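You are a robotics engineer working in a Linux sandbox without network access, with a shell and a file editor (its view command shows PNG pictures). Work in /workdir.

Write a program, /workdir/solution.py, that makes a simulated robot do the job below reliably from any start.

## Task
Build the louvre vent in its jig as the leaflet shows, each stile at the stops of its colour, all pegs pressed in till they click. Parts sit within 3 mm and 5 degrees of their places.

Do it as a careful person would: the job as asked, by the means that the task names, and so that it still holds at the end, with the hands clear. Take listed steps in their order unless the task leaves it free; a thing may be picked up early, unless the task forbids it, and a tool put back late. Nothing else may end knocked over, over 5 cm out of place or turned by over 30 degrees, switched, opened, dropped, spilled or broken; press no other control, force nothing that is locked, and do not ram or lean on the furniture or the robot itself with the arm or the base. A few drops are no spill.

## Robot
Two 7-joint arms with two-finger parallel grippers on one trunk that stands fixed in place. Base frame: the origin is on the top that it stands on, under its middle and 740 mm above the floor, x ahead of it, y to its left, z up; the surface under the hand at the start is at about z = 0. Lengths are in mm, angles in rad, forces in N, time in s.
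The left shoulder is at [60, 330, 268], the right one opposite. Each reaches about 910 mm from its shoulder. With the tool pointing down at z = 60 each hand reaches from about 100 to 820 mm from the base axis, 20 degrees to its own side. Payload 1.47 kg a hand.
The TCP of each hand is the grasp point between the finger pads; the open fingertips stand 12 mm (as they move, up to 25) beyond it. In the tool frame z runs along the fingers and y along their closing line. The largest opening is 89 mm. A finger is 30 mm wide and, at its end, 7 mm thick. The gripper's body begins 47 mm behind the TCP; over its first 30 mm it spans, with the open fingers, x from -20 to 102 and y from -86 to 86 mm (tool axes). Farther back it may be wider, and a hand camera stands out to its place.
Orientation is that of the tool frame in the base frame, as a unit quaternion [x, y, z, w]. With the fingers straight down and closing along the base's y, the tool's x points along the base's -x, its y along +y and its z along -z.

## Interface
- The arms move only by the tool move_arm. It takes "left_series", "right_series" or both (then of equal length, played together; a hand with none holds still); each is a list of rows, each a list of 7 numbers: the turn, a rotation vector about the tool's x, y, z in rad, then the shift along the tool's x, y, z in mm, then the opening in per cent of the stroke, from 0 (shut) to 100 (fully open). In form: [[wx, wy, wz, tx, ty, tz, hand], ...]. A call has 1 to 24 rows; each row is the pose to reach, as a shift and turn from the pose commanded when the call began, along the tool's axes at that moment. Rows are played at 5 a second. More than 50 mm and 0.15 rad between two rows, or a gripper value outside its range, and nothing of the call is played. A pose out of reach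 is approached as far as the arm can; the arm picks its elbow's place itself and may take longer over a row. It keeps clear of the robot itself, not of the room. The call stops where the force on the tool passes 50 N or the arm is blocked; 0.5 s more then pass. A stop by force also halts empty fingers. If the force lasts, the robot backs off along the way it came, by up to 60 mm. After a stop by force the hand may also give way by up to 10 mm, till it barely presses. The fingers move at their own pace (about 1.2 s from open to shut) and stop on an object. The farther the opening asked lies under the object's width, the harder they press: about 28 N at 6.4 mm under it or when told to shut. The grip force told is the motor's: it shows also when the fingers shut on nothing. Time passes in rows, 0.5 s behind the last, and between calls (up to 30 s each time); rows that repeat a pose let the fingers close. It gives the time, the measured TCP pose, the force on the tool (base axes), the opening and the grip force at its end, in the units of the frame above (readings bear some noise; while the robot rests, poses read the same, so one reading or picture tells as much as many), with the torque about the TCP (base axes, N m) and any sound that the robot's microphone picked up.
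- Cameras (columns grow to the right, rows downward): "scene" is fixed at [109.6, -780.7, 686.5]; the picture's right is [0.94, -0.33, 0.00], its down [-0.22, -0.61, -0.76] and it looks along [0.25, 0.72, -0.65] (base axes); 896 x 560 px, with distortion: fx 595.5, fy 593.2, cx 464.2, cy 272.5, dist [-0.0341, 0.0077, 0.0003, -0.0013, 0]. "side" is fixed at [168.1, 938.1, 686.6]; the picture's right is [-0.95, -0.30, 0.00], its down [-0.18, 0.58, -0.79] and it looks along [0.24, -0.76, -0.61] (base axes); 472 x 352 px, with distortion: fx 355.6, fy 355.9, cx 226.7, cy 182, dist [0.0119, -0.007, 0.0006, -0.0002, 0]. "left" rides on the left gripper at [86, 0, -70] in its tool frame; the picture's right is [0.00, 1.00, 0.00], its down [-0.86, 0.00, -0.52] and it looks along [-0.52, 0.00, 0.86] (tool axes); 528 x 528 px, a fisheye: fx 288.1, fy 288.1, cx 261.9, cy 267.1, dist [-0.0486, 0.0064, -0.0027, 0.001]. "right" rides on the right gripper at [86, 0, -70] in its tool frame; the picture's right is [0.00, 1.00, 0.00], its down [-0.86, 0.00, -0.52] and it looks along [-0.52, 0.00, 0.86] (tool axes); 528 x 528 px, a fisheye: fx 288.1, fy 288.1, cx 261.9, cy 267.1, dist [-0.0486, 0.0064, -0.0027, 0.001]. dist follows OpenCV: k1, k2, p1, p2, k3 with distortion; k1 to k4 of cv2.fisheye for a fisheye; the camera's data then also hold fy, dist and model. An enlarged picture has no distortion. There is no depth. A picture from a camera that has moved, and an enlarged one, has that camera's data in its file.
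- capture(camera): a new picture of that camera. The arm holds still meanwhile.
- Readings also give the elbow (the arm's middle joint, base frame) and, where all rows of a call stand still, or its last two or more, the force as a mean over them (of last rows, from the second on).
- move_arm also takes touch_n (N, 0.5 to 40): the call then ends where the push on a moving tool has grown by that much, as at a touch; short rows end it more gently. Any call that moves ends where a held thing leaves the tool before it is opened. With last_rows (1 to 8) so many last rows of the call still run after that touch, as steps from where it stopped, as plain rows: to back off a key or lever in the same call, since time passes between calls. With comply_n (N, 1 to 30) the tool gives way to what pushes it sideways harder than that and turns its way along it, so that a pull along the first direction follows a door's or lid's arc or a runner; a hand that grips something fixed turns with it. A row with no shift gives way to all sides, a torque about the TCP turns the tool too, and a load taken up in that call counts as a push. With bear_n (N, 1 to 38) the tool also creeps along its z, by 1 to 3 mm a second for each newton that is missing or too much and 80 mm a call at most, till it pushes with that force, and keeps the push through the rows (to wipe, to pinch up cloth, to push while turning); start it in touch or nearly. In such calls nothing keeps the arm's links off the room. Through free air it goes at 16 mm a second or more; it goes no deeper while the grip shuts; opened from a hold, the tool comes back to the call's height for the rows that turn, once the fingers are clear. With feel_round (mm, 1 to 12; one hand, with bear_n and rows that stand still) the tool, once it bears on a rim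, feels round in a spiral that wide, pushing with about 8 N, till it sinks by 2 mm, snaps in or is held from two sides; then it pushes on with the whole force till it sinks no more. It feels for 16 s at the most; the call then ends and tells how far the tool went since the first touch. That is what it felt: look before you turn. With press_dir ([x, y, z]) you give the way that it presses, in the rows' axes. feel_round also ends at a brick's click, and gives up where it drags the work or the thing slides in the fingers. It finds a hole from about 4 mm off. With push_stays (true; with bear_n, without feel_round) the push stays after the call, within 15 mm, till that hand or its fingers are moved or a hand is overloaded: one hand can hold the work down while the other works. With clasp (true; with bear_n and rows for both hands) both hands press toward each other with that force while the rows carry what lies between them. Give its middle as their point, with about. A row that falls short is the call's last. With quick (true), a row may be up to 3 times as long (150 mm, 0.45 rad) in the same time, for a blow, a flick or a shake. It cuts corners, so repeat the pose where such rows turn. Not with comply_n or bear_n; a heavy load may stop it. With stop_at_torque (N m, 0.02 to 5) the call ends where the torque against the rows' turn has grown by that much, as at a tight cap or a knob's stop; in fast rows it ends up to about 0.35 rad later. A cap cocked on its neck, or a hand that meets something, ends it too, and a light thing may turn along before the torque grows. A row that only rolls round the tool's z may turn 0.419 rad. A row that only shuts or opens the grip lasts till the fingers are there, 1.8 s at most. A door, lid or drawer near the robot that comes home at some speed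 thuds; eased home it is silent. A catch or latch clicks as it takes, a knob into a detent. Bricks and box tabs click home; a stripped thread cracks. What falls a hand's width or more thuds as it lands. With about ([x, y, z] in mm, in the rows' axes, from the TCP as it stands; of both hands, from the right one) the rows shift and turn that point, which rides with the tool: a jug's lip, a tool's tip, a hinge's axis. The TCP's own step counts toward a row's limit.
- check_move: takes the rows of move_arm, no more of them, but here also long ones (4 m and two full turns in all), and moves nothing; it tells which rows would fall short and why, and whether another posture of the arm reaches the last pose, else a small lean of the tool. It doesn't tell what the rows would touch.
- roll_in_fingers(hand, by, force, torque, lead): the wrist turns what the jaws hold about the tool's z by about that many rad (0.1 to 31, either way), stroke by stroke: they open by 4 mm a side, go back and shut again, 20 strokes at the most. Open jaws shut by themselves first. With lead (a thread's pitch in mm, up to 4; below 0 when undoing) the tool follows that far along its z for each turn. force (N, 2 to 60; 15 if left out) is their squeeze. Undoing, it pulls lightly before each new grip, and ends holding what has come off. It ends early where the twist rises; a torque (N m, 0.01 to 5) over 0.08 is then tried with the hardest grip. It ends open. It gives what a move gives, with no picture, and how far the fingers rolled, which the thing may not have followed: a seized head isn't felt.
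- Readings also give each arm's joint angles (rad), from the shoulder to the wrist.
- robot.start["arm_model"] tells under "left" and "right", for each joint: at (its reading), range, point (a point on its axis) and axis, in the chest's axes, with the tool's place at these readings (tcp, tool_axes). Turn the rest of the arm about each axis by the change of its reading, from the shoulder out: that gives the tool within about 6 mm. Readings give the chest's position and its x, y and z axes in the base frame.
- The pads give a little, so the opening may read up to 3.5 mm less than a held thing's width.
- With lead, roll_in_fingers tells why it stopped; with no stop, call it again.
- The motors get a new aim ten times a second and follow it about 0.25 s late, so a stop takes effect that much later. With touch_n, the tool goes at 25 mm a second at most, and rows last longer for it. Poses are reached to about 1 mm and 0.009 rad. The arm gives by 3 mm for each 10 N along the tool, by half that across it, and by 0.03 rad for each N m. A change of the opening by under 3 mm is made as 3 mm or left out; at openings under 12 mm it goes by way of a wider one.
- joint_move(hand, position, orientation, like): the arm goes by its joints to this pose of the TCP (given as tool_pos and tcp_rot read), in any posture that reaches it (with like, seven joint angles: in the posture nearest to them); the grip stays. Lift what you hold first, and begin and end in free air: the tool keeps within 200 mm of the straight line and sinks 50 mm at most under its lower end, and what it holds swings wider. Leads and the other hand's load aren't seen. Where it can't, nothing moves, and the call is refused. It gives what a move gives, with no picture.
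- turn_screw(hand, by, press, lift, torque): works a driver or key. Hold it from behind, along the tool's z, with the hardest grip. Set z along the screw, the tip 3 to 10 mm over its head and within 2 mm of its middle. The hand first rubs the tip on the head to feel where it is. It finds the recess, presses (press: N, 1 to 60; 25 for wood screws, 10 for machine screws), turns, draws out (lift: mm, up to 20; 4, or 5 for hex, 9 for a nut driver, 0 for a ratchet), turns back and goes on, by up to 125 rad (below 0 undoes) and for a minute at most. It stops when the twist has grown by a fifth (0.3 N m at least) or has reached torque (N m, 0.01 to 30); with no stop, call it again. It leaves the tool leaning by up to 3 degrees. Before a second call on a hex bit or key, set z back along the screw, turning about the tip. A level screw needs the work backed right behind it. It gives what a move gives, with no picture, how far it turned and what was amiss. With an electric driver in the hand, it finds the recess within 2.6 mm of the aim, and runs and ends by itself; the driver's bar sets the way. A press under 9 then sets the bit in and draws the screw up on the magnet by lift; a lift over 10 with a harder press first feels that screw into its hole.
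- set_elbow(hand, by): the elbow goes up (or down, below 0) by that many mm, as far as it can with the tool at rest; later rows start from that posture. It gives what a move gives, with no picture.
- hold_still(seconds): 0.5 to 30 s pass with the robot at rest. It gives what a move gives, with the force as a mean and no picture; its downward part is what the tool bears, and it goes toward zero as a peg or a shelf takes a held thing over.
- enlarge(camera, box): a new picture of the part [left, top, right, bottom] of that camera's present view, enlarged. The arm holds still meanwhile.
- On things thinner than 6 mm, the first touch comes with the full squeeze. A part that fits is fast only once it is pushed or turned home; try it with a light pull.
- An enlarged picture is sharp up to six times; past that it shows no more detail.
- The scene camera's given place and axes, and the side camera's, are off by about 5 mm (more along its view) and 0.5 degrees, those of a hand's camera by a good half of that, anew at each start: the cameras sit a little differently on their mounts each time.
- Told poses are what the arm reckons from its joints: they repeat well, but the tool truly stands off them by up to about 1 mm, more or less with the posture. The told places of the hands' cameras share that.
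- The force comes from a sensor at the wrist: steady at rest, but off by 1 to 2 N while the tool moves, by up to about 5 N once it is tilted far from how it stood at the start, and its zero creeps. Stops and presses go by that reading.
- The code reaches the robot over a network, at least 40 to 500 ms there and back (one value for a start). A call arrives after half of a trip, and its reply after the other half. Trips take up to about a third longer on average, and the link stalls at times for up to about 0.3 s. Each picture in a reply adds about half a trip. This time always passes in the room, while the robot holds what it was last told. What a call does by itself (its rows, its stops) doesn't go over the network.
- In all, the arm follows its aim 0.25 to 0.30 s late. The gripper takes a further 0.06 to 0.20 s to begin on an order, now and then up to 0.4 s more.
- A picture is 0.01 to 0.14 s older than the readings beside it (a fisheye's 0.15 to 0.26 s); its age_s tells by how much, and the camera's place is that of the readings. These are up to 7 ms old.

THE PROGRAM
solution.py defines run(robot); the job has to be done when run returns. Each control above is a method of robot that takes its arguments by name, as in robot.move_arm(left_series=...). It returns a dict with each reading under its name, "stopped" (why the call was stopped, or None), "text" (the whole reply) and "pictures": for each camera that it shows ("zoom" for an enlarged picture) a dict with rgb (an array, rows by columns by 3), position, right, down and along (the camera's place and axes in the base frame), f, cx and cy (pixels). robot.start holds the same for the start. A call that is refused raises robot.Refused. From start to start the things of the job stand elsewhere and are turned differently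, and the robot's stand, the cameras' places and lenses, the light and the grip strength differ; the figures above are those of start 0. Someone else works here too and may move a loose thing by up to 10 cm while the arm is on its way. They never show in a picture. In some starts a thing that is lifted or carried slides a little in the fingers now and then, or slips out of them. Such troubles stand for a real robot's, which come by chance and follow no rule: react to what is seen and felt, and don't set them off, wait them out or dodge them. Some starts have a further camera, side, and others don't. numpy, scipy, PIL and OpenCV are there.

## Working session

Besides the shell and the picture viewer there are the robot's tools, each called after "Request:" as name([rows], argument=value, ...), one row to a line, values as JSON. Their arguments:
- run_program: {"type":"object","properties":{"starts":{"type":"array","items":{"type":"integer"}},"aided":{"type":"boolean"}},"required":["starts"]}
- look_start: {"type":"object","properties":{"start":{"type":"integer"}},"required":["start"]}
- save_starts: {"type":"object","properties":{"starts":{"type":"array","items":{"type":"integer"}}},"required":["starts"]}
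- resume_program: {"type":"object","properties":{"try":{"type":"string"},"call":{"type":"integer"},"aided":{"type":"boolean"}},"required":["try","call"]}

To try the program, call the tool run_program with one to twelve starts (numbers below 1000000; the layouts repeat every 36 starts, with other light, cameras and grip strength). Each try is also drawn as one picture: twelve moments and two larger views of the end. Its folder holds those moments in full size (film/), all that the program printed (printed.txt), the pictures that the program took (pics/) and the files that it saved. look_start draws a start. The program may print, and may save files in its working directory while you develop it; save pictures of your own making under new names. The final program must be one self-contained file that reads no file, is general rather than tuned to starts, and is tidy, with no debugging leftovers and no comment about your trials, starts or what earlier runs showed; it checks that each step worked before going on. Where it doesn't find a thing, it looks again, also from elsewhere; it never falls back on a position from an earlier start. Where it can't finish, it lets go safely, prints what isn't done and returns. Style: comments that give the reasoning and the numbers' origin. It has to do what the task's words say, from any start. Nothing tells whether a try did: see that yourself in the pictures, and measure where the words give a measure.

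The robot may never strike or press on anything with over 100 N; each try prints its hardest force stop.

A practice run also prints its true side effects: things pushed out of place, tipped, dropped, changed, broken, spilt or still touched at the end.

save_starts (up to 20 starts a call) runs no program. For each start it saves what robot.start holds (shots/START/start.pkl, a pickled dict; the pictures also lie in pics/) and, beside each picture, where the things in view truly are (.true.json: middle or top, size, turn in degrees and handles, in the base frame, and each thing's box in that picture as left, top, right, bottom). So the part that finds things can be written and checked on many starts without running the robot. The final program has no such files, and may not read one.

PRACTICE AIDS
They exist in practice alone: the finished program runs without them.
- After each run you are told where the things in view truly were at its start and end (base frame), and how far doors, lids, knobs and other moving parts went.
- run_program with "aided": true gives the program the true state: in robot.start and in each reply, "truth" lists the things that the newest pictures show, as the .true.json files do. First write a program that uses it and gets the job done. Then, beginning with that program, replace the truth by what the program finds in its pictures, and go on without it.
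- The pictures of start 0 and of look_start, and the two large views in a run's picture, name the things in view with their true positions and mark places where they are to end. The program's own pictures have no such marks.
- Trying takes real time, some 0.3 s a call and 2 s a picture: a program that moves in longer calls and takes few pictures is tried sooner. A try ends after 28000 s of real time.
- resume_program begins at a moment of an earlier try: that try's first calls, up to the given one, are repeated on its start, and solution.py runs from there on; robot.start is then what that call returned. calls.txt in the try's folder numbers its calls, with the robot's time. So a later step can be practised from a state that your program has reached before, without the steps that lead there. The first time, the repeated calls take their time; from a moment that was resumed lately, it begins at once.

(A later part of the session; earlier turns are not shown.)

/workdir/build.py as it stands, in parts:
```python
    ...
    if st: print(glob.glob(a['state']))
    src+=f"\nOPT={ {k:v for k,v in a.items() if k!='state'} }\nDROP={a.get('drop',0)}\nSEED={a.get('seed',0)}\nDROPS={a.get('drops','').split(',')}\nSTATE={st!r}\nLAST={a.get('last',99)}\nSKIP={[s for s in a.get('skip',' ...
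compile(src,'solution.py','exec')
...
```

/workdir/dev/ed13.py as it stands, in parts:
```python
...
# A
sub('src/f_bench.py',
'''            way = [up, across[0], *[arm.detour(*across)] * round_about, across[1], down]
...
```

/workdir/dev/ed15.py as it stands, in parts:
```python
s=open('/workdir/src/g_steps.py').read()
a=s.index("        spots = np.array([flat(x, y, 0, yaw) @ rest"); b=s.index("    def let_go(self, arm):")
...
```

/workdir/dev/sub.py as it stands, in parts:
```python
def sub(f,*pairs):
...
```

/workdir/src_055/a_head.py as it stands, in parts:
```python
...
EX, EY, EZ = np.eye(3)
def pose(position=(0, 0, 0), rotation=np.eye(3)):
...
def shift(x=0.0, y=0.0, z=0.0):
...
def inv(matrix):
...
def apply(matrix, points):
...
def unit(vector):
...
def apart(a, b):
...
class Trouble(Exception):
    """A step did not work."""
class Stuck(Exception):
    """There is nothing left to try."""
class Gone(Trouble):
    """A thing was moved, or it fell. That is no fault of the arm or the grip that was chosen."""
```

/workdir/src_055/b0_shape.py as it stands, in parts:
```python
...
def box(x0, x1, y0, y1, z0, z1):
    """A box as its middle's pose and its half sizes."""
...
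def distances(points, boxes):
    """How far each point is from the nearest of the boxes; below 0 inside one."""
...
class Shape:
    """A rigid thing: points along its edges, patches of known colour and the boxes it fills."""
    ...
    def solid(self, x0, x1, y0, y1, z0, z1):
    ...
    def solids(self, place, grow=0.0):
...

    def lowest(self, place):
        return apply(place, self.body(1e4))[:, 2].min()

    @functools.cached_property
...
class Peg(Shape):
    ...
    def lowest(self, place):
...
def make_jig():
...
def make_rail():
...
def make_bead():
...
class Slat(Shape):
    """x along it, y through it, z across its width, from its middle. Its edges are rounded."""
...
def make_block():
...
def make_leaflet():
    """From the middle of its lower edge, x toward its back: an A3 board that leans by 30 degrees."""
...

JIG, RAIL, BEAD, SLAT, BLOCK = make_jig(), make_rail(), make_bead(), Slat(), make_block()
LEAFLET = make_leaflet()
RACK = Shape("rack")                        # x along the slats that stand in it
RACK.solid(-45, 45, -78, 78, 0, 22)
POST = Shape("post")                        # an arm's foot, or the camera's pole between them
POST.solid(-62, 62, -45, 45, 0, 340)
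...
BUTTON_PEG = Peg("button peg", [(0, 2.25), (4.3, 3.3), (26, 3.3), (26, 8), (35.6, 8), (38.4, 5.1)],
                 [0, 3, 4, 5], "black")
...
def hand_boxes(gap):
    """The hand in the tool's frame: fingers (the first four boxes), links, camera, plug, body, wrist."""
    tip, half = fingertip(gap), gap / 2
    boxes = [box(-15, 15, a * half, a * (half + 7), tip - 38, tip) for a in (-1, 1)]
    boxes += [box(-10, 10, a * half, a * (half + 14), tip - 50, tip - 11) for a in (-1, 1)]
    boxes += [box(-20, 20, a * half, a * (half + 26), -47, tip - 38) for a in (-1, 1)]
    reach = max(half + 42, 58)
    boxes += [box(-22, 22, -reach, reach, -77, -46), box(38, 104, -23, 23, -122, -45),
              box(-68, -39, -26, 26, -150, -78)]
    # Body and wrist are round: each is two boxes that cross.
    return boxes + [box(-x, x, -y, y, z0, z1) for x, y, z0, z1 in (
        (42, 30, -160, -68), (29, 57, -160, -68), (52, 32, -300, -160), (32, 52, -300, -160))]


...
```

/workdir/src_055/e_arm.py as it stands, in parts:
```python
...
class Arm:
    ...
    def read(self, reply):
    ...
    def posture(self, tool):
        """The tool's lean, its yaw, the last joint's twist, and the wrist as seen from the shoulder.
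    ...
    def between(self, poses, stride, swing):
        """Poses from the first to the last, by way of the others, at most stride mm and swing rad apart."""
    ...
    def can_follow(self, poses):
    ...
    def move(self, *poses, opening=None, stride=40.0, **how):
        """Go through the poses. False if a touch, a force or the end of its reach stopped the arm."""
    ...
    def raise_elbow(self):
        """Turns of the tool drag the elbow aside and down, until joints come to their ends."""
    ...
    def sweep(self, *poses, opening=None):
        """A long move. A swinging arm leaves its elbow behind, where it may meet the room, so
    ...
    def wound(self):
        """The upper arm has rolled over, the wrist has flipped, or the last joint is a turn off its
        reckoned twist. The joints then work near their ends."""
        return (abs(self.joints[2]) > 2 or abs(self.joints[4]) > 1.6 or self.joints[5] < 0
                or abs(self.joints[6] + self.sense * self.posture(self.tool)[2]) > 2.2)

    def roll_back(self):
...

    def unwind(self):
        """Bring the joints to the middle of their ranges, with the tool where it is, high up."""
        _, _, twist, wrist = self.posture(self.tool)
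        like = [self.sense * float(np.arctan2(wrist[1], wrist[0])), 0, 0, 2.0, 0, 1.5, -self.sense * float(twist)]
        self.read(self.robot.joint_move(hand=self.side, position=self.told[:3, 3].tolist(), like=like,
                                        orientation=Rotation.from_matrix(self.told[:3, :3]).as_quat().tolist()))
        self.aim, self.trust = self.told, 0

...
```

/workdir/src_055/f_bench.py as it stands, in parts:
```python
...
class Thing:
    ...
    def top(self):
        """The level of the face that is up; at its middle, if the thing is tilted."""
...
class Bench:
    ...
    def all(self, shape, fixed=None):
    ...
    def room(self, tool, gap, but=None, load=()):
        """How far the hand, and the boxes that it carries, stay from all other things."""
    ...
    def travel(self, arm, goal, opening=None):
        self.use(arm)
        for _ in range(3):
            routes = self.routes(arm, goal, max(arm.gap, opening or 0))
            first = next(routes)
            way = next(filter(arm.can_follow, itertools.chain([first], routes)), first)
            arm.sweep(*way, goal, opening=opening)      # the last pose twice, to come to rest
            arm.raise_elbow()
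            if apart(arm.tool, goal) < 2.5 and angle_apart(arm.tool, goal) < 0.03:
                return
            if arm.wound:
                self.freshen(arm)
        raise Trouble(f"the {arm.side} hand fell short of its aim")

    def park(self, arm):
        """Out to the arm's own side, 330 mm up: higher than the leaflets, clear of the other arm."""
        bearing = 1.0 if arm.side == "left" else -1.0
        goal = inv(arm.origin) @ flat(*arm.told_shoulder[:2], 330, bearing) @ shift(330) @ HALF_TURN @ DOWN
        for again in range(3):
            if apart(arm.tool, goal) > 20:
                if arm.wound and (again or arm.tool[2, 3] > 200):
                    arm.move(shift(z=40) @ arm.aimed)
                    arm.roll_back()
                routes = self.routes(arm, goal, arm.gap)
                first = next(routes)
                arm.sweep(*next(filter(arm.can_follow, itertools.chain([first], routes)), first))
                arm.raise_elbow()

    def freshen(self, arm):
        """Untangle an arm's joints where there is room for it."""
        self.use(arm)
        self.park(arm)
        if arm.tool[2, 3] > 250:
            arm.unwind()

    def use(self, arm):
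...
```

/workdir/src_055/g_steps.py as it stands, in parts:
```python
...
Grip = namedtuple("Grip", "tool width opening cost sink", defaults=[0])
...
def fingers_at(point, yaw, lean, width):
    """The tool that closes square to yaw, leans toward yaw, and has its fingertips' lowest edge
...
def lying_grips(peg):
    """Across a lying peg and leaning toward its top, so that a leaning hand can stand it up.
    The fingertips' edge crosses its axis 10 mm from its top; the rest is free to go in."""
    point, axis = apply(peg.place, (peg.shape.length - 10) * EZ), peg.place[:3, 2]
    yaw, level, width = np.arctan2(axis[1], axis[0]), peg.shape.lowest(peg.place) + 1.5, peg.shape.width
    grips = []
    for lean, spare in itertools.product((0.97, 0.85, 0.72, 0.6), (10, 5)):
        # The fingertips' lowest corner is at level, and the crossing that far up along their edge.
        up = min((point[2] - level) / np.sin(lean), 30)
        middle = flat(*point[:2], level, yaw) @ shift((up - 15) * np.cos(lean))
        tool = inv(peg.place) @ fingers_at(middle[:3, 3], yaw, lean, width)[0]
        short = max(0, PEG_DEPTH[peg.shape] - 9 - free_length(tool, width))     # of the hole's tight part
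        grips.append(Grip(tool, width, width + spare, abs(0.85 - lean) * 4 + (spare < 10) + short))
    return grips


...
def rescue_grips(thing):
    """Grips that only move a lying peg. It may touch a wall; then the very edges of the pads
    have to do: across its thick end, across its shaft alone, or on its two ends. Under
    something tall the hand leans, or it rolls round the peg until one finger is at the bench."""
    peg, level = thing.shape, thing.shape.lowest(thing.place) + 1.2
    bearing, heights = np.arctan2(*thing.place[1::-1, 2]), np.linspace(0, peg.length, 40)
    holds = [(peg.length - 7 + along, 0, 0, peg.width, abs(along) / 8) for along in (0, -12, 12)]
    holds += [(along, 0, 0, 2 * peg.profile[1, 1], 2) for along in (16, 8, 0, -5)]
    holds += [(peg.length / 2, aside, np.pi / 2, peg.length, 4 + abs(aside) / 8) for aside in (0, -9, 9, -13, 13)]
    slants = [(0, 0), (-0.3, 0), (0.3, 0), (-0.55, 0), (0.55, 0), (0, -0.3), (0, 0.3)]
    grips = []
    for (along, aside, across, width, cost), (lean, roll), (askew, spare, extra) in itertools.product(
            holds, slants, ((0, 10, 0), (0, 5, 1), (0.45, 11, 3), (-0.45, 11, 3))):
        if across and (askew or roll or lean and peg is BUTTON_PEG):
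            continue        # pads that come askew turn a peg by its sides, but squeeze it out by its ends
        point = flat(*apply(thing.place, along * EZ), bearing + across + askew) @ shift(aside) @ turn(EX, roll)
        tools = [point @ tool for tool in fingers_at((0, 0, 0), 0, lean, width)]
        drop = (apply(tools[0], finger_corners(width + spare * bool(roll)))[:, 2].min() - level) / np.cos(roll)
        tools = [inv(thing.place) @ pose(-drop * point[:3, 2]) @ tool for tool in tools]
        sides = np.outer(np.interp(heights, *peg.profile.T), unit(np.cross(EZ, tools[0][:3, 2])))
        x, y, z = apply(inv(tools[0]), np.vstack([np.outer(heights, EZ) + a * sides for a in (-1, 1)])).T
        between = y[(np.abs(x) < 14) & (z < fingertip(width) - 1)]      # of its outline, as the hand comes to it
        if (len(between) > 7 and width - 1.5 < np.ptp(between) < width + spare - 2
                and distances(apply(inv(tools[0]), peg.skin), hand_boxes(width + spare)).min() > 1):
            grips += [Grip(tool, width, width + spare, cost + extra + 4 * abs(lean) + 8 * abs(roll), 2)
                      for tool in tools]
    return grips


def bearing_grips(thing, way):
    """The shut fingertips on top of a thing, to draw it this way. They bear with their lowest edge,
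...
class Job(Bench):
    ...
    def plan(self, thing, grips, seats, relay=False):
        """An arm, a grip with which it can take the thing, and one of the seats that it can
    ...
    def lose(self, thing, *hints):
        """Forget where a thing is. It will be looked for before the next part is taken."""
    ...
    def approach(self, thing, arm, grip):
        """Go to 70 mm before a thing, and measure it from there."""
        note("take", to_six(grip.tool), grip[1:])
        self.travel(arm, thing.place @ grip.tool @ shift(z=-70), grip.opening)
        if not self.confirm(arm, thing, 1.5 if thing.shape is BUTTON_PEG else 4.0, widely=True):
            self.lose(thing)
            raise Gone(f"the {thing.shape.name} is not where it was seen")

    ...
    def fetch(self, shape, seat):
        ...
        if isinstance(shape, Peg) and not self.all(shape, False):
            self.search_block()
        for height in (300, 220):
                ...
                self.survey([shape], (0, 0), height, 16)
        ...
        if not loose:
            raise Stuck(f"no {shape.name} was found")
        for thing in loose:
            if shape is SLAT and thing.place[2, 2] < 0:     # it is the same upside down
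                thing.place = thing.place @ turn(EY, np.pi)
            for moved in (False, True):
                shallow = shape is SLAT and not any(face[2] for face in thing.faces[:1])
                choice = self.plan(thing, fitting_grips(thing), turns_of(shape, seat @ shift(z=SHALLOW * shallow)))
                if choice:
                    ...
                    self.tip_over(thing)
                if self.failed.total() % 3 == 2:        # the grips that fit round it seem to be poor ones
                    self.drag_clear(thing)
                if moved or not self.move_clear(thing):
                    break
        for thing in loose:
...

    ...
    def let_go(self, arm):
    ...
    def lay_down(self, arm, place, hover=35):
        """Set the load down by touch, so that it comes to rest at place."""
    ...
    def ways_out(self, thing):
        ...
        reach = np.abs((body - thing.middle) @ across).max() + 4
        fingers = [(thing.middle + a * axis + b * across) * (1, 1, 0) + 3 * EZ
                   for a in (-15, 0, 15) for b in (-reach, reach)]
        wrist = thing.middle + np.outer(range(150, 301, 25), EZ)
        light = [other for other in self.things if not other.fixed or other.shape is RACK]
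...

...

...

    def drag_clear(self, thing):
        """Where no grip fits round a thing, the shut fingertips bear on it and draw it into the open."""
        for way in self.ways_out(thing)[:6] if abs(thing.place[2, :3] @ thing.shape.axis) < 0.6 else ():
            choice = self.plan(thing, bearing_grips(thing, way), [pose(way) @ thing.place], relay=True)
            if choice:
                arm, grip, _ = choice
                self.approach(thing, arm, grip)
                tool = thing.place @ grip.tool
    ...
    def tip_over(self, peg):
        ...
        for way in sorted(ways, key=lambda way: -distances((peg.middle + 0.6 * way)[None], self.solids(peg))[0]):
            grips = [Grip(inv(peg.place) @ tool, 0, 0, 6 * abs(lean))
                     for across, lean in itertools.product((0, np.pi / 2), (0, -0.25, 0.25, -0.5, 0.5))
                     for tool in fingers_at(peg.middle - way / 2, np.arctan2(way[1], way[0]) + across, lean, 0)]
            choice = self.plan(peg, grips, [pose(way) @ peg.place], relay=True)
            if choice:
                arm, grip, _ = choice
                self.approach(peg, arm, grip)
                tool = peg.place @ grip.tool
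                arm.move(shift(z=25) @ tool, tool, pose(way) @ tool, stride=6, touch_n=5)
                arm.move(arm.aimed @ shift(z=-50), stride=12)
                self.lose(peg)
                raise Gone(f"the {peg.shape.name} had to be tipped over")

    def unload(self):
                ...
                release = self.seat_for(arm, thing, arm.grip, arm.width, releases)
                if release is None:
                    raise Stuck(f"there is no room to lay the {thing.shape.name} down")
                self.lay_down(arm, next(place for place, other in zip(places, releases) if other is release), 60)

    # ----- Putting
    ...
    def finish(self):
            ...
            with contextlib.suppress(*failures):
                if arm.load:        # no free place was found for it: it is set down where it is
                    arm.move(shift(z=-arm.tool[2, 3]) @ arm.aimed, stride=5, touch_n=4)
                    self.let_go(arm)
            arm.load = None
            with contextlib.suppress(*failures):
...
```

```bash
cd /workdir && cat dev/nt.sh dev/lg.sh; ls runs/056_start114 | grep -E "pkl" | tr '\n' ' '; echo; grep -n "drag" runs/056_start114/notes.txt | cut -c1-200; cat runs/056_start114/printed.txt | tail -15 | cut -c1-160; for s in 105 109 112 113; do ls runs/056_start$s | grep -E "pkl" | tail -22 | tr '\n' ' '; echo; done
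```

```text
#!/bin/bash
awk -F'[][]' -v a=$2 -v b=$3 '$2>=a && $2<=b' /workdir/runs/$1/notes.txt | grep -v "${4:-cand\|true-est\|fallen\|still}" | sed 's/np.float64//g; s/button peg/bp/g' | cut -c1-150
#!/bin/bash
awk -v a=$2 -v b=$3 '$1>=a && $1<=b' /workdir/runs/$1/log.txt | grep -v "check_move\|enlarge\|capture" | sed "s/None {.*//; s/(1 is at the shoulder)//; s/{'left_series': /L/; s/{'right_series': /R/; s/move_arm //; s/ [0-9.]*s [0-9.]* / /; s/{'hand': '[a-z]*', 'by': 250}//; s/'position.*}//" | cut -c1-${4:-130}
lost29_1012.pkl lost29_1032.pkl lost29_1051.pkl lost29_1070.pkl lost29_1089.pkl lost29_1108.pkl lost29_1125.pkl lost29_1144.pkl lost29_848.pkl lost29_864.pkl lost29_903.pkl lost29_921.pkl lost29_938.pkl lost29_955.pkl lost29_974.pkl lost29_993.pkl lost30_1195.pkl lost30_1225.pkl state00_0.pkl state01_2.pkl state02_75.pkl state03_79.pkl state04_109.pkl state05_131.pkl state06_160.pkl state07_213.pkl state08_247.pkl state09_283.pkl state10_330.pkl state11_384.pkl state12_405.pkl state13_429.pkl state14_463.pkl state15_487.pkl state16_512.pkl state17_536.pkl state18_544.pkl state19_560.pkl state20_568.pkl state21_586.pkl state22_609.pkl state23_631.pkl state24_728.pkl state25_735.pkl state26_781.pkl state27_788.pkl state28_814.pkl state29_821.pkl state30_1176.pkl state31_1267.pkl 
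372:[916] drag [ 4.31 44.79  0.  ] <[0.1 0.3 0.1] [45.   0.6  8.4]> [ 0.8 -0.7  1.4]
390:[933] drag [ 3.29 27.81  0.  ] <[0.1 0.  0.1] [27.5 -0.5  9.1]> [ 0.5 -0.3  1.4]
406:[950] drag [-3.   17.75  0.  ] <[ 0.2 -0.2 -0.1] [14.1  0.1  4. ]> [-0.7  0.7  1.1]
421:[968] drag [-3.86 17.58  0.  ] <[ 0.1  0.1 -0.1] [18.6 -0.   5.6]> [-0.9  1.7  2.1]
436:[987] drag [-3.76 17.6   0.  ] <[ 0.2 -0.   0.2] [18.5 -0.4  6. ]> [-0.3  0.7  1.8]
451:[1006] drag [-3.81 17.59  0.  ] <[-0.2 -0.  -0.1] [18.2  0.1  4.8]> [-0.2  1.5  2.6]
466:[1026] drag [-4.44 17.44  0.  ] <[-0.   0.2 -0. ] [-18.3  -0.3   3.7]> [-0.1  1.4  1.7]
484:[1045] drag [-8.01 16.12  0.  ] <[-0.1 -0.2  0.2] [17.8  0.9  4.4]> [0.  0.6 2.4]
505:[1064] drag [-11.48  13.86   0.  ] <[-0.1 -0.1 -0.2] [18.6  0.2  5.1]> [-0.2  0.9  1.4]
525:[1083] drag [-11.61  13.76   0.  ] <[-0.1  0.   0. ] [18.6 -0.2  5.4]> [-0.4  1.2  2.5]
544:[1102] drag [-10.15  14.86   0.  ] <[-0.2 -0.2 -0.1] [18.6  0.4  5.4]> [-0.2  0.9  2.9]
566:[1120] drag [  1.18 -17.96   0.  ] <[ 0.1 -0.1 -0. ] [-16.4  -0.1   0. ]> [0.1 3.4 3.4]
[951] button peg: the button peg had to be drawn into the open
[969] button peg: the button peg had to be drawn into the open
[988] button peg: the button peg had to be drawn into the open
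[1007] button peg: the button peg had to be drawn into the open
[1027] button peg: the button peg had to be drawn into the open
[1046] button peg: the button peg had to be drawn into the open
[1065] button peg: the button peg had to be drawn into the open
[1084] button peg: the button peg had to be drawn into the open
[1103] button peg: the button peg had to be drawn into the open
[1121] button peg: the button peg had to be drawn into the open
[1138] button peg: the button peg did not come between the fingers
[1185] button peg: the button peg did not click
[1191] button peg: the button peg is not where it was seen
[1220] button peg: the button peg slipped out of the fingers
[1273] end 30 button peg 2709s cpu 321s
state08_264.pkl state09_299.pkl state10_363.pkl state11_415.pkl state12_436.pkl state13_465.pkl state14_499.pkl state15_523.pkl state16_548.pkl state17_572.pkl state18_581.pkl state19_599.pkl state20_607.pkl state21_626.pkl state22_648.pkl state23_672.pkl state24_715.pkl state25_722.pkl state26_781.pkl state27_788.pkl state28_834.pkl state29_841.pkl 
state10_424.pkl state11_487.pkl state12_508.pkl state13_552.pkl state14_586.pkl state15_610.pkl state16_635.pkl state17_659.pkl state18_668.pkl state19_687.pkl state20_696.pkl state21_716.pkl state22_738.pkl state23_763.pkl state24_805.pkl state25_812.pkl state26_863.pkl state27_871.pkl state28_921.pkl state29_929.pkl state30_1030.pkl state31_2054.pkl 
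state08_255.pkl state09_290.pkl state10_337.pkl state11_409.pkl state12_430.pkl state13_525.pkl state14_558.pkl state15_582.pkl state16_607.pkl state17_631.pkl state18_640.pkl state19_656.pkl state20_665.pkl state21_683.pkl state22_751.pkl state23_775.pkl state24_1769.pkl state25_1779.pkl state26_1813.pkl state27_1820.pkl state28_1891.pkl state29_1898.pkl 
state02_78.pkl state03_82.pkl state04_128.pkl state05_149.pkl state06_177.pkl state07_230.pkl state08_264.pkl state09_301.pkl state10_351.pkl state11_403.pkl state12_424.pkl state13_448.pkl state14_482.pkl state15_506.pkl state16_530.pkl state17_554.pkl state18_562.pkl state19_578.pkl state20_586.pkl state21_605.pkl state22_645.pkl state23_669.pkl 
```

```bash
cd /workdir && cat > /tmp/e1.py <<'EOF'
import sys; sys.path.insert(0,'/workdir/dev')
from sub import sub
sub('src/b0_shape.py',
'''    def lowest(self, place):
        return place[2, 3] + (self.profile @ (place[2, 2], -np.hypot(*place[2, :2]))).min()
''',
'''    def lowest(self, place, top=np.inf):
        """The level of its lowest point, or of the lowest within top mm from its top."""
        profile = np.maximum(self.profile, (self.length - top, 0))
        return place[2, 3] + (profile @ (place[2, 2], -np.hypot(*place[2, :2]))).min()
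''',
'''JIG, RAIL, BEAD, SLAT, BLOCK = make_jig(), make_rail(), make_bead(), Slat(), make_block()
LEAFLET = make_leaflet()
RACK = Shape("rack")                        # x along the slats that stand in it
RACK.solid(-45, 45, -78, 78, 0, 22)
''',
'''def make_rack():
    """x along the slats, which stand between its bars."""
    rack = Shape("rack")
    rack.solid(-45, 45, -78, 78, 0, 8)
    for y in range(-75, 76, 30):
        rack.solid(-45, 45, max(y - 10.5, -78), min(y + 10.5, 78), 0, 22)
    return rack


JIG, RAIL, BEAD, SLAT, BLOCK = make_jig(), make_rail(), make_bead(), Slat(), make_block()
LEAFLET, RACK = make_leaflet(), make_rack()
''',
'''    reach = max(half + 42, 58)
    boxes += [box(-22, 22, -reach, reach, -77, -46), box(38, 104, -23, 23, -122, -45),
              box(-68, -39, -26, 26, -150, -78)]
''',
'''    reach, knuckle = max(half + 42, 58), min(half + 52, 87)
    boxes += [box(-22, 22, -reach, reach, -77, -46), box(-15, 15, -half - 36, half + 36, -77, tip - 55),
              box(-15, 15, -knuckle, knuckle, -77, tip - 63)]
    boxes += [box(38, 104, -23, 23, -122, -45), box(-68, -39, -26, 26, -150, -78)]
''')

sub('src/e_arm.py',
'''        """The upper arm has rolled over, the wrist has flipped, or the last joint is a turn off its
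        reckoned twist. The joints then work near their ends."""
        return (abs(self.joints[2]) > 2 or abs(self.joints[4]) > 1.6 or self.joints[5] < 0
                or abs(self.joints[6] + self.sense * self.posture(self.tool)[2]) > 2.2)
''',
'''        """The shoulder has swung round, the upper arm has rolled over, the wrist has flipped, or the
        last joint is a turn off its reckoned twist. The joints then work near their ends."""
        return (abs(self.joints[0]) > 2.4 or abs(self.joints[2]) > 2 or abs(self.joints[4]) > 1.6
                or self.joints[5] < 0 or abs(self.joints[6] + self.sense * self.posture(self.tool)[2]) > 2.2)
''',
'''    def unwind(self):
        """Bring the joints to the middle of their ranges, with the tool where it is, high up."""
        _, _, twist, wrist = self.posture(self.tool)
        like = [self.sense * float(np.arctan2(wrist[1], wrist[0])), 0, 0, 2.0, 0, 1.5, -self.sense * float(twist)]
        self.read(self.robot.joint_move(hand=self.side, position=self.told[:3, 3].tolist(), like=like,
                                        orientation=Rotation.from_matrix(self.told[:3, :3]).as_quat().tolist()))
''',
'''    def unwind(self, tool, count=7):
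        """Go to a pose in free air by the joints, and bring the first count of them to the middle of
        their ranges. The robot refuses that to a hand that holds something."""
        (_, _, twist, wrist), told = self.posture(tool), self.origin @ tool
        middles = [self.sense * np.arctan2(wrist[1], wrist[0]), 0, 0, 2.0, 0, 1.5, -self.sense * twist]
        self.read(self.robot.joint_move(hand=self.side, position=told[:3, 3].tolist(),
                                        orientation=Rotation.from_matrix(told[:3, :3]).as_quat().tolist(),
                                        like=np.r_[middles[:count], self.joints[count:]].tolist()))
''')

sub('src/f_bench.py',
'''            if arm.wound:
                self.freshen(arm)
        raise Trouble(f"the {arm.side} hand fell short of its aim")
''',
'''            if arm.wound and not arm.load:
                self.freshen(arm)
        raise Trouble(f"the {arm.side} hand fell short of its aim")
''',
'''                arm.sweep(*next(filter(arm.can_follow, itertools.chain([first], routes)), first))
                arm.raise_elbow()
''',
'''                arm.sweep(*next(filter(arm.can_follow, itertools.chain([first], routes)), first))
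                arm.raise_elbow()
        if apart(arm.tool, goal) > 100:     # a joint is at its end, and the other hand might run into this one
            arm.move(shift(z=max(0, 330 - arm.tool[2, 3])) @ arm.aimed)
            arm.unwind(goal)
''',
'''        if arm.tool[2, 3] > 250:
            arm.unwind()
''',
'''        arm.unwind(arm.tool)
''')

sub('src/g_steps.py',
'''    yaw, level, width = np.arctan2(axis[1], axis[0]), peg.shape.lowest(peg.place) + 1.5, peg.shape.width
''',
'''    yaw, level, width = np.arctan2(axis[1], axis[0]), peg.shape.lowest(peg.place, 12) + 1.5, peg.shape.width
''',
'''    peg, level = thing.shape, thing.shape.lowest(thing.place) + 1.2
    bearing,''',
'''    peg = thing.shape
    bearing,''',
'''        drop = (apply(tools[0], finger''',
'''        level = peg.lowest(thing.place, max(12, peg.length - along + 5)) + 1.2
        drop = (apply(tools[0], finger''',
'''        self.travel(arm, thing.place @ grip.tool @ shift(z=-70), grip.opening)
        if not self.confirm''',
'''        before = thing.place @ grip.tool @ shift(z=-70)
        self.travel(arm, before, grip.opening)
        # Under an upright upper arm, the first and third joints creep round against each other.
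        # Once the hand holds something, that cannot be undone.
        if abs(arm.joints[2]) > 1.3 and self.room(shift(z=120) @ before, grip.opening) > 50:
            if arm.move(shift(z=120) @ before):
                with contextlib.suppress(arm.robot.Refused):
                    arm.unwind(arm.tool, 3)
            self.travel(arm, before)
        if not self.confirm''',
'''                if self.failed.total() % 3 == 2:        # the grips that fit round it seem to be poor ones
                    self.drag_clear(thing)
''',
'''                if self.failed.total() % 3 == 2:        # the grips that fit round it seem to be poor ones
                    self.failed[None, 0] += 1
                    self.drag_clear(thing)
''',
'''        for thing in loose:
            self.drag_clear(thing)
        raise Trouble''',
'''        for thing in loose:
            self.drag_clear(thing)
        for thing in loose:
            if thing.views:     # a fallen one may lie otherwise than it seemed
                self.lose(thing)
        raise Trouble''',
'''        fingers = [(thing.middle + a * axis + b * across) * (1, 1, 0) + 3 * EZ
                   for a in (-15, 0, 15) for b in (-reach, reach)]
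''',
'''        fingers = [(thing.middle + a * axis + b * out * across) * (1, 1, 0) + z * EZ        # tips and knuckles
                   for a in (-15, 0, 15) for b in (-1, 1) for out, z in ((reach, 3), (reach + 46, 62))]
''',
'''            choice = self.plan(thing, bearing_grips(thing, way), [pose(way) @ thing.place], relay=True)
            if choice:
                arm, grip, _ = choice
''',
'''            if thing.shape is BUTTON_PEG and unit(way) @ thing.place[:3, 2] < -0.5:
                # Toward its tip they would slide down its shaft, so they rather push its head.
                behind = apply(thing.place, thing.shape.length * EZ) - 19 * unit(way)
                self.shove(thing, (*behind[:2], thing.shape.lowest(thing.place, 12) + 4), way + 8 * unit(way))
            choice = self.plan(thing, bearing_grips(thing, way), [pose(way) @ thing.place], relay=True)
            if choice:
                arm, grip, _ = choice
                self.dead_ends.append(thing.middle + way)       # if this does not help, another way is tried
''',
'''            grips = [Grip(inv(peg.place) @ tool, 0, 0, 6 * abs(lean))
                     for across, lean in itertools.product((0, np.pi / 2), (0, -0.25, 0.25, -0.5, 0.5))
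                     for tool in fingers_at(peg.middle - way / 2, np.arctan2(way[1], way[0]) + across, lean, 0)]
            choice = self.plan(peg, grips, [pose(way) @ peg.place], relay=True)
            if choice:
                arm, grip, _ = choice
                self.approach(peg, arm, grip)
                tool = peg.place @ grip.tool
                arm.move(shift(z=25) @ tool, tool, pose(way) @ tool, stride=6, touch_n=5)
                arm.move(arm.aimed @ shift(z=-50), stride=12)
                self.lose(peg)
                raise Gone(f"the {peg.shape.name} had to be tipped over")
''',
'''            self.shove(peg, peg.middle - way / 2, way)

    def shove(self, peg, start, way):
        """The shut fingertips come down beside a peg, at start, and go this way; if a hand can do that."""
        grips = [Grip(inv(peg.place) @ tool, 0, 0, 6 * abs(lean))
                 for across, lean in itertools.product((0, np.pi / 2), (0, -0.25, 0.25, -0.5, 0.5))
                 for tool in fingers_at(start, np.arctan2(way[1], way[0]) + across, lean, 0)
                 if distances(apply(inv(tool) @ peg.place, peg.shape.skin), hand_boxes(1)).min() > 1]
        choice = self.plan(peg, grips, [pose(way) @ peg.place], relay=True)
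        if choice:
            arm, grip, _ = choice
            self.approach(peg, arm, grip)
            tool = peg.place @ grip.tool
            arm.move(shift(z=25) @ tool, tool, pose(way) @ tool, stride=6, touch_n=5)
            arm.move(arm.aimed @ shift(z=-50), stride=12)
            self.lose(peg)
            raise Gone(f"the {peg.shape.name} had to be pushed into a better place")

    def set_down(self, arm):
        """Put the load down just as it is held, on the nearest bare bench that the hand gets to."""
        thing, load = arm.load, arm.load.shape.solids(inv(arm.grip))
        level = thing.shape.lowest(arm.aimed @ inv(arm.grip))
        high, low = shift(z=max(0, 100 - level)) @ arm.aimed, shift(z=20 - level) @ arm.aimed
        for aside in sorted(itertools.product(range(-300, 301, 50), repeat=2), key=np.linalg.norm):
            way = [high, shift(*aside) @ high, shift(*aside) @ low]
            if (all(self.room(tool, arm.gap + 7, thing, load) > 12 for tool in arm.between(way, 30, 0.3)[::-1])
                    and arm.can_follow(way)):
                arm.sweep(*way)
                break
        arm.move(shift(z=-3 - thing.shape.lowest(arm.tool @ inv(arm.grip))) @ arm.aimed, stride=5, touch_n=4)
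        self.let_go(arm)
        self.lose(thing)
''',
'''                if release is None:
                    raise Stuck(f"there is no room to lay the {thing.shape.name} down")
                self.lay_down(arm, next(place for place, other in zip(places, releases) if other is release), 60)
''',
'''                if release is None or self.failed.total() % 4 == 3:     # it may be this that keeps failing
                    self.set_down(arm)
                else:
                    self.lay_down(arm, next(place for place, other in zip(places, releases) if other is release), 60)
''',
'''                if arm.load:        # no free place was found for it: it is set down where it is
                    arm.move(shift(z=-arm.tool[2, 3]) @ arm.aimed, stride=5, touch_n=4)
                    self.let_go(arm)
''',
'''                if arm.load:
                    self.set_down(arm)
''')
EOF
python3 /tmp/e1.py && python3 build.py final && python3 dev/lint.py; cat build.py; grep -n "unwind\|Refused" dev/wrap.py
```

```text
2612 lines; longest 120 over 125: 0 over 120: 0
326 # The two halves are of one piece: no edge runs between them.
880 """The pose that part of the way (0 to 1) from start to end."""
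928 # Rows count from the last aim, which is not told. It is known as long as moves run
1226 if apart(arm.tool, goal) > 100:     # a joint is at its end, and the other hand might run into this one
1271 """The pictures from the start, then new ones from high up, near and far from each shoulder."""
1376 """Poses near a resting thing's own to start fits from, since a fit may catch a wrong edge."""
2103 self.dead_ends.append(thing.middle + way)       # if this does not help, another way is tried
2120 """The shut fingertips come down beside a peg, at start, and go this way; if a hand can do that."""
import sys,glob,base64,zlib,re
# build.py [last=N] [state=path] | final
a=dict(x.split('=') if '=' in x else (x,1) for x in sys.argv[1:])
src=''.join(open(f).read() for f in sorted(glob.glob('/workdir/src/*.py')))
if 'final' in a:
    src=re.sub(r'^ *(note|show)\(.*\n','',src,flags=re.M)
else:
    st=base64.b64encode(zlib.compress(open(glob.glob(a['state'])[0],'rb').read())).decode() if 'state' in a else ''
    if st: print(glob.glob(a['state']))
    src+=f"\nOPT={ {k:v for k,v in a.items() if k!='state'} }\nDROP={a.get('drop',0)}\nSEED={a.get('seed',0)}\nDROPS={a.get('drops','').split(',')}\nSTATE={st!r}\nLAST={a.get('last',99)}\nSKIP={[s for s in a.get('skip','').split(',') if s]}\n"+open('/workdir/dev/wrap.py').read()
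compile(src,'solution.py','exec')
open('/workdir/solution.py','w').write(src)
31:        self.r, self.start, self.Refused = robot, robot.start, robot.Refused
38:            except self.Refused as e:
```

```bash
cd /workdir && cat > /tmp/e2.py <<'EOF'
import sys; sys.path.insert(0,'/workdir/dev')
from sub import sub
sub('src/g_steps.py',
'''                if release is None or self.failed.total() % 4 == 3:     # it may be this that keeps failing
                    self.set_down(arm)
                else:
                    self.lay_down(arm, next(place for place, other in zip(places, releases) if other is release), 60)
''',
'''                for place in (place for place, other in zip(places, releases) if other is release):
                    with contextlib.suppress(Trouble):
                        self.lay_down(arm, place, 60)
                if arm.load:
                    self.set_down(arm)
''')
EOF
python3 /tmp/e2.py && python3 build.py final && python3 dev/lint.py | head -1; sed -n 1,140p dev/wrap.py | cut -c1-170; bash dev/lg.sh 056_start105 842 900 | head -50
```

```text
2613 lines; longest 120 over 125: 0 over 120: 0

# ======== development wrapper ========
import pickle, base64, time, traceback, zlib
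np.set_printoptions(precision=2, suppress=True, linewidth=220)
DEV = dict(n=0, shown=0)
def fmt(a):
    if isinstance(a, (float, np.floating)): return f"{a:.2f}"
    if isinstance(a, np.ndarray) and a.shape == (6,): return f"<{np.degrees(a[:3]).round(1)} {a[3:].round(1)}>"
    return str(a).replace("\n", " / ")
NOTES = open("notes.txt", "w"); TRUTH = open("truth.txt", "w")
import builtins
def note(*args): builtins.print(f"[{DEV['n']}]", *map(fmt, args), file=NOTES, flush=True)
def print(*args, file=None, **kw):
    if file: return builtins.print(*args, file=file, **kw)
    note("!!", *args); builtins.print(f"[{DEV['n']}]", *args)
def show(view, things, tag):
    s = 2 if view.rgb.shape[0] < 600 else 1
    im = cv2.resize(view.rgb.astype(np.uint8), None, fx=s, fy=s, interpolation=cv2.INTER_CUBIC)
    for k, t in enumerate(things):
        _, px, *_ = drawn_edges(view, t.shape, t.place, things[0].solids(0.5) if k else ())
        for u in px: cv2.circle(im, tuple(np.round(((u + 0.5) * s - 0.5) * 16).astype(int)), 14, (0, 255, 0) if k == 0 else (0, 200, 255), -1, cv2.LINE_AA, 4)
    DEV['shown'] += 1
    if DEV.get('truth') and tag != 'found':
        o = DEV['job'].active.origin; m = apply(o, things[0].middle)
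        c = [t for t in DEV['truth'] if things[0].shape.name.split()[-1] in t['name'] and 'centre' in t]
        if c:
            t = min(c, key=lambda t: np.linalg.norm(t['centre'] - m)); np.linalg.norm(t['centre'] - m) < 25 and note("      true-est", tag, ((t['centre'] - m) @ o[:3, :3]
    cv2.imwrite(f"o{DEV['n']:04d}_{tag}{DEV['shown'] if tag == 'found' else ''}.jpg", im[..., ::-1])
class Logged:
    def __init__(self, robot):
        self.r, self.start, self.Refused = robot, robot.start, robot.Refused
        self.log = open("log.txt", "w")
    def __getattr__(self, name):
        def call(**kw):
            DEV['n'] += 1
            t = time.time()
            try: r = getattr(self.r, name)(**kw)
            except self.Refused as e:
                print(DEV['n'], name, "REFUSED", e, file=self.log, flush=True); note("REFUSED", name, e); raise
            side = next((k[:-7] for k in kw if k.endswith("_series")), kw.get("hand"))
            out = [DEV['n'], name, side, {k: (len(v) if k.endswith("_series") else v) for k, v in kw.items()}, f"{time.time() - t:.1f}s"]
            if side and side + "_tool_pos" in r:
                out += [r['clock']] + [np.array(r[f"{side}_{k}"]) for k in ("tool_pos", "force", "finger_gap", "joint angles")] + [r['stopped']]
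                extra = {k: v for k, v in r.items() if k not in self.start and k != 'truth' and 'joints allow' not in k}
                if extra: out.append(extra)
            elif name == "check_move": out.append(r['text'][:200])
            if r.get('truth'): DEV['truth'] = r['truth']; print(DEV['n'], [(t['name'], list(t['centre'])) for t in r['truth'] if 'centre' in t], file=TRUTH, flush=True)
            print(*out, file=self.log, flush=True)
            return r
        return call
SHAPES = {s.name: s for s in globals().copy().values() if isinstance(s, Shape)}
def dump(job, k):
    st = dict(k=k, n=DEV['n'], active=job.active and job.active.side, things=[(t.shape.name, {a: b for a, b in vars(t).items() if a not in ('shape', 'views')}) for t in j
              arms=[{a: b for a, b in vars(arm).items() if a not in ('robot', 'first_view', 'load')} for arm in job.both], back=job.back, working=[a.side for a in job.arm
              first=[{a: b for a, b in job.both[0].robot.start['pictures'][s].items() if a != 'rgb'} for s in ('right', 'left')],
              start={a: b for a, b in job.both[0].robot.start.items() if a not in ('pictures', 'text', 'truth')})
    if job.lost: st['lost'] = [(t.shape.name, t.place, h) for t, h in job.lost]
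    DEV['k'] = k
    pickle.dump(st, open(f"{'lost' if job.lost else 'state'}{k:02d}_{DEV['n']}.pkl", "wb"))
_fetch = Job.fetch
def fetch(self, shape, seat):
    if self.lost: dump(self, DEV['k'])
    return _fetch(self, shape, seat)
Job.fetch = fetch
_sweep = Arm.sweep
def sweep(self, *poses, opening=None):
    if self.load and DEV.get('drop') is not None:
        path = self.between([self.aimed, *poses], 40, 0.12); k = max(1, int(DEV.pop('drop') * (len(path) - 2)))
        if k > 8: _sweep(self, *path[:k - 8])
        part = path[max(0, k - 8):k + 2]; rows = self.rows(part)
        for row in rows[self.side + '_series'][-3:]: row[6] = (self.width + 12) / FULL_GAP * 100
        self.read(self.robot.move_arm(**rows)); self.aim, self.trust = self.told, 0
        note("DROPPED", self.load.shape.name, to_six(self.tool @ inv(self.grip)))
        self.move(self.aimed, opening=0)
    return _sweep(self, *poses, opening=opening)
Arm.sweep = sweep
_hold = Job.hold_over
def hold_over(self, arm, hover, holder=None, doubt=False):
    seen = _hold(self, arm, hover, holder, doubt)
    if 'tilt' in OPT and arm.load.shape is CORNER_PEG and DEV.get('tilted') != DEV['k']:
        DEV['tilted'] = DEV['k']; a = np.radians(float(OPT['tilt'])) * (-1) ** DEV['k']
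        arm.grip = turn(arm.grip[:3, 1], a) @ arm.grip; note("TILTED", np.degrees(a))
    return seen
Job.hold_over = hold_over
def run(robot):
    robot = Logged(robot); first = 0; real = robot.start
    if STATE:
        st = pickle.loads(zlib.decompress(base64.b64decode(STATE)))
        robot.start = dict(st['start'], text='', pictures={s: dict(p, rgb=np.zeros((528, 528, 3), np.uint8) + 60) for s, p in zip(('right', 'left'), st['first'])})
    job = DEV['job'] = Job(robot)
    if STATE:
        first, DEV['n'] = st['k'], st['n']
        job.back, job.arms = st['back'], [a for a in job.both if a.side in st['working']]
        for arm, d in zip(job.both, st['arms']):
            vars(arm).update(d)
            if arm.side == st['active']: job.active = arm
        for name, d in st['things']:
            t = Thing(SHAPES[name], None); vars(t).update(d); job.things.append(t)
        if 'lost' in st:
            job.lost = [(Thing(SHAPES[name], place), hints) for name, place, hints in st['lost']]
        if 'lost' in st or OPT.get('reread'):
            for arm in job.both:
                arm.read(real); arm.aim, arm.trust, arm.opening = arm.told, 0, arm.gap
    t0 = time.time()
    try:
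        for k, (name, step) in enumerate(job.steps()):
            if k < first or any(s in name for s in SKIP): continue
            dump(job, k)
            if k >= LAST: break
            note("=====", k, name, f"{time.time() - t0:.0f}s")
            rng = np.random.default_rng([k, SEED, int(abs(robot.start['left_tool_pos'][0]) * 10)])
            DEV['drop'] = rng.uniform(0.05, 0.95) if rng.random() < DROP and any(s in name for s in DROPS) else None
            (job.attempt(name, step) if hasattr(job, 'attempt') else step())
        else:
            dump(job, k + 1); note("===== ALL DONE")
    except Exception:
        print(traceback.format_exc()[-500:])
    if hasattr(job, 'finish') and LAST > 50: job.finish()
    print("end", k, name, f"{time.time() - t0:.0f}s", f"cpu {time.process_time():.0f}s")
844 left L3} [427.3  31.4 191.3] [-1.1 -1.2  0.5] 74.0 [ 0.86  0.05 -0.18  2.09  0.01  1.    0.15] 
849 left L14} [523.7 365.6 110.8] [-1.2 -0.9  0.3] 26.4 [ 0.69  0.32 -0.54  2.12 -0.56  0.99  1.34] 
850 left L8} [523.4 366.   75.7] [-0.9 -1.   0.7] 26.4 [ 0.83  0.27 -0.67  2.42 -1.35  0.64  2.4 ] 
852 left L4, 'touch_n': 6} [550.7 410.8  28.7] [-0.8 -1.   0.6] 26.4 [ 0.72  0.52 -0.71  2.3  -1.47  0.43  2.51] 
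854 left L1} [550.7 410.8  28.8] [-0.9 -1.1  0.3] 16.1 [ 0.71  0.52 -0.71  2.3  -1.45  0.42  2.5 ] 
855 left L3} [551.2 411.5  63.6] [-0.7 -0.7  0.5] 16.1 [ 0.73  0.39 -0.72  2.33 -1.4   0.48  2.37] 
857 left L1} [554.4 411.2  63.6] [-1.4 -0.9 -0.1] 16.1 [ 0.68  0.39 -0.68  2.31 -1.24  0.5   2.16] 
858 left L10} [559.9 359.7  65. ] [-0.9 -0.6  0.4] 27.6 [ 0.41  0.46 -0.29  2.   -0.55  0.92  0.97] 
859 left L1} [560.1 359.9  65.1] [-0.5 -0.7  0.3] 0.0 [ 0.41  0.46 -0.29  2.   -0.55  0.92  0.97] 
860 left L4} [562.  337.9  98.4] [-0.9 -0.8  0.4] 0.0 [ 0.45  0.41 -0.27  1.96 -0.53  1.02  0.96] 
863 left L11} [422.   14.4 192.6] [-0.5 -0.8  0.5] 88.8 [ 0.64  0.07  0.08  2.07 -0.    1.    0.72] 
864 left L1} [422.   14.8 191.3] [-1.  -1.   0.6] 88.8 [ 0.64  0.07  0.08  2.07 -0.    1.    0.72] 
868 left L6} [445.2 240.6 196.3] [-0.6 -0.5  0.5] 88.8 [ 0.39 -0.21 -0.16  2.36 -0.03  0.99  0.25] 
869 left L5} [465.4 428.9 200.5] [-1.1 -0.7  0.7] 88.8 [ 0.25 -0.16 -0.47  2.28 -0.08  1.01 -0.18] 
870 left L1} [465.6 428.2 200.8] [-0.7 -0.9  0.5] 88.8 [ 0.25 -0.16 -0.47  2.28 -0.08  1.01 -0.18] 
876 left L14} [454.1 443.4  77.3] [-0.7 -0.9  0.7] 25.6 [ 1.29 -1.12 -1.66  2.89  0.61 -0.82 -1.59] 
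877 set_elbow left  [454.7 443.7  77.4] [-0.9 -1.2  0.7] 25.6 [ 1.8  -0.39 -2.44  2.91 -0.49 -0.77 -0.34] 
879 left L4, 'touch_n': 6} [507.4 439.6  28.3] [-1.2 -0.9  0.4] 25.6 [ 2.05 -0.68 -2.52  2.72 -0.24 -0.83 -0.55] 
881 left L1} [507.3 439.5  28.4] [-1.2 -0.8  0.9] 15.6 [ 2.05 -0.68 -2.52  2.72 -0.24 -0.83 -0.55] 
882 left L3} [506.8 439.7  64. ] [-0.9 -1.3  0.6] 15.6 [ 1.97 -0.52 -2.44  2.76 -0.29 -0.74 -0.43] 
892 left L12} [507.3 439.8 170.7] [-1.2 -0.7  0.7] 15.6 [ 2.56 -0.57 -2.82  1.48 -3.08 -1.14  2.84] 
893 left L8} [490.4 317.6 170.6] [-1.1 -0.6  1.1] 15.6 [ 3.01 -0.31 -3.02  1.8  -3.07 -0.91  2.44] 
```

```bash
cd /workdir && for s in 105 109 112 113; do ls runs/056_start$s | grep -E "lost" | tr '\n' ' ' | cut -c1-400; echo; done; head -12 runs/056_start112/printed.txt | cut -c1-140; python3 build.py state='runs/056_start105/lost29_*'
```

```text
lost09_306.pkl lost25_749.pkl lost27_809.pkl lost29_865.pkl 

lost27_894.pkl lost29_949.pkl lost29_975.pkl 

lost10_351.pkl lost23_1066.pkl lost23_1341.pkl lost23_1446.pkl lost23_1722.pkl lost23_800.pkl lost27_1838.pkl lost27_1863.pkl 

lost23_1017.pkl lost23_1039.pkl lost23_1061.pkl lost23_1081.pkl lost23_692.pkl lost23_709.pkl lost23_751.pkl lost23_772.pkl lost23_806.pkl lost23_823.pkl lost23_840.pkl lost23_857.pkl lost23_874.pkl lost23_893.pkl lost23_913.pkl lost23_933.pkl lost23_954.pkl lost23_974.pkl lost23_995.pkl 

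[351] slat 5: the slat is not where it was seen
[443] rail: the rail slipped out of the fingers
[468] rail: the rail had to be turned over
[493] rail: the rail had to be turned over
[705] cover bead: the cover bead is not fully in its seat
[794] button peg: the button peg slipped out of the fingers
[1061] button peg: the button peg is not where it was seen
[1335] button peg: the button peg is not where it was seen
[1437] button peg: the button peg is not where it was seen
[1717] button peg: the button peg slipped out of the fingers
[1833] button peg: the button peg had to be drawn into the open
[1857] button peg: the button peg slipped out of the fingers
['runs/056_start105/lost29_865.pkl']
```

Request:
resume_program(try="056_start105", call=865, aided=true)

```text
start 105: the program ran to its end; ended at 1401 s after 194 calls; force stops 1, the hardest at 50 N; side effects: none; picture: runs/058_start105/film.png
truly, at the start (base frame, mm): red-marked stile middle [331.0, -174.0, 20.0], turned 2.0 degrees; lapped rail middle [405.0, -302.0, 20.0], turned -88.0 degrees; cover bead middle [345.0, 405.0, 6.0], turned 0.0 degrees; blue-marked stile middle [373.0, -241.0, 20.0], turned 0.0 degrees; lapped rail middle [440.0, -409.0, 20.0], turned -64.0 degrees; cover bead middle [371.0, 520.0, 6.0], turned 25.0 degrees; louvre slat middle [316.0, 350.0, 30.0], turned 83.0 degrees; louvre slat middle [320.0, 320.0, 30.0], turned 83.0 degrees; louvre slat middle [324.0, 290.0, 30.0], turned 83.0 degrees; louvre slat middle [328.0, 260.0, 30.0], turned 83.0 degrees; louvre slat middle [332.0, 231.0, 30.0], turned 83.0 degrees; corner peg middle [472.0, 331.0, 35.0], turned -90.0 degrees; button peg middle [441.0, 317.0, 6.0], turned -22.0 degrees; corner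 peg middle [472.0, 297.0, 35.0], turned -90.0 degrees; button peg middle [584.0, 207.0, 6.0], turned -22.0 degrees; corner peg middle [472.0, 263.0, 35.0], turned -90.0 degrees
truly, at the end (base frame, mm): red-marked stile middle [274.0, 15.0, 32.0], turned -90.0 degrees; lapped rail middle [365.0, -102.0, 32.0], turned -90.0 degrees; cover bead middle [274.0, 15.0, 58.0], turned -90.0 degrees; blue-marked stile middle [456.0, 14.0, 32.0], turned -90.0 degrees; lapped rail middle [365.0, 132.0, 32.0], turned -90.0 degrees; cover bead middle [456.0, 14.0, 58.0], turned -90.0 degrees; louvre slat middle [365.0, -58.0, 33.0], turned 90.0 degrees; louvre slat middle [365.0, -22.0, 33.0], turned 90.0 degrees; louvre slat middle [365.0, 14.0, 33.0], turned 90.0 degrees; louvre slat middle [364.0, 50.0, 33.0], turned 90.0 degrees; louvre slat middle [365.0, 86.0, 33.0], turned 90.0 degrees; corner peg middle [456.0, 132.0, 43.0], turned -120.0 degrees; button peg middle [274.0, 69.0, 57.0], turned -51.0 degrees; corner peg middle [274.0, 132.0, 43.0], turned -148.0 degrees; button peg middle [274.0, -39.0, 57.0], turned -73.0 degrees; corner peg middle [455.0, -103.0, 43.0], turned -150.0 degrees
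[935] button peg: the left hand fell short of its aim
[1059] end 30 button peg 448s cpu 82s
```

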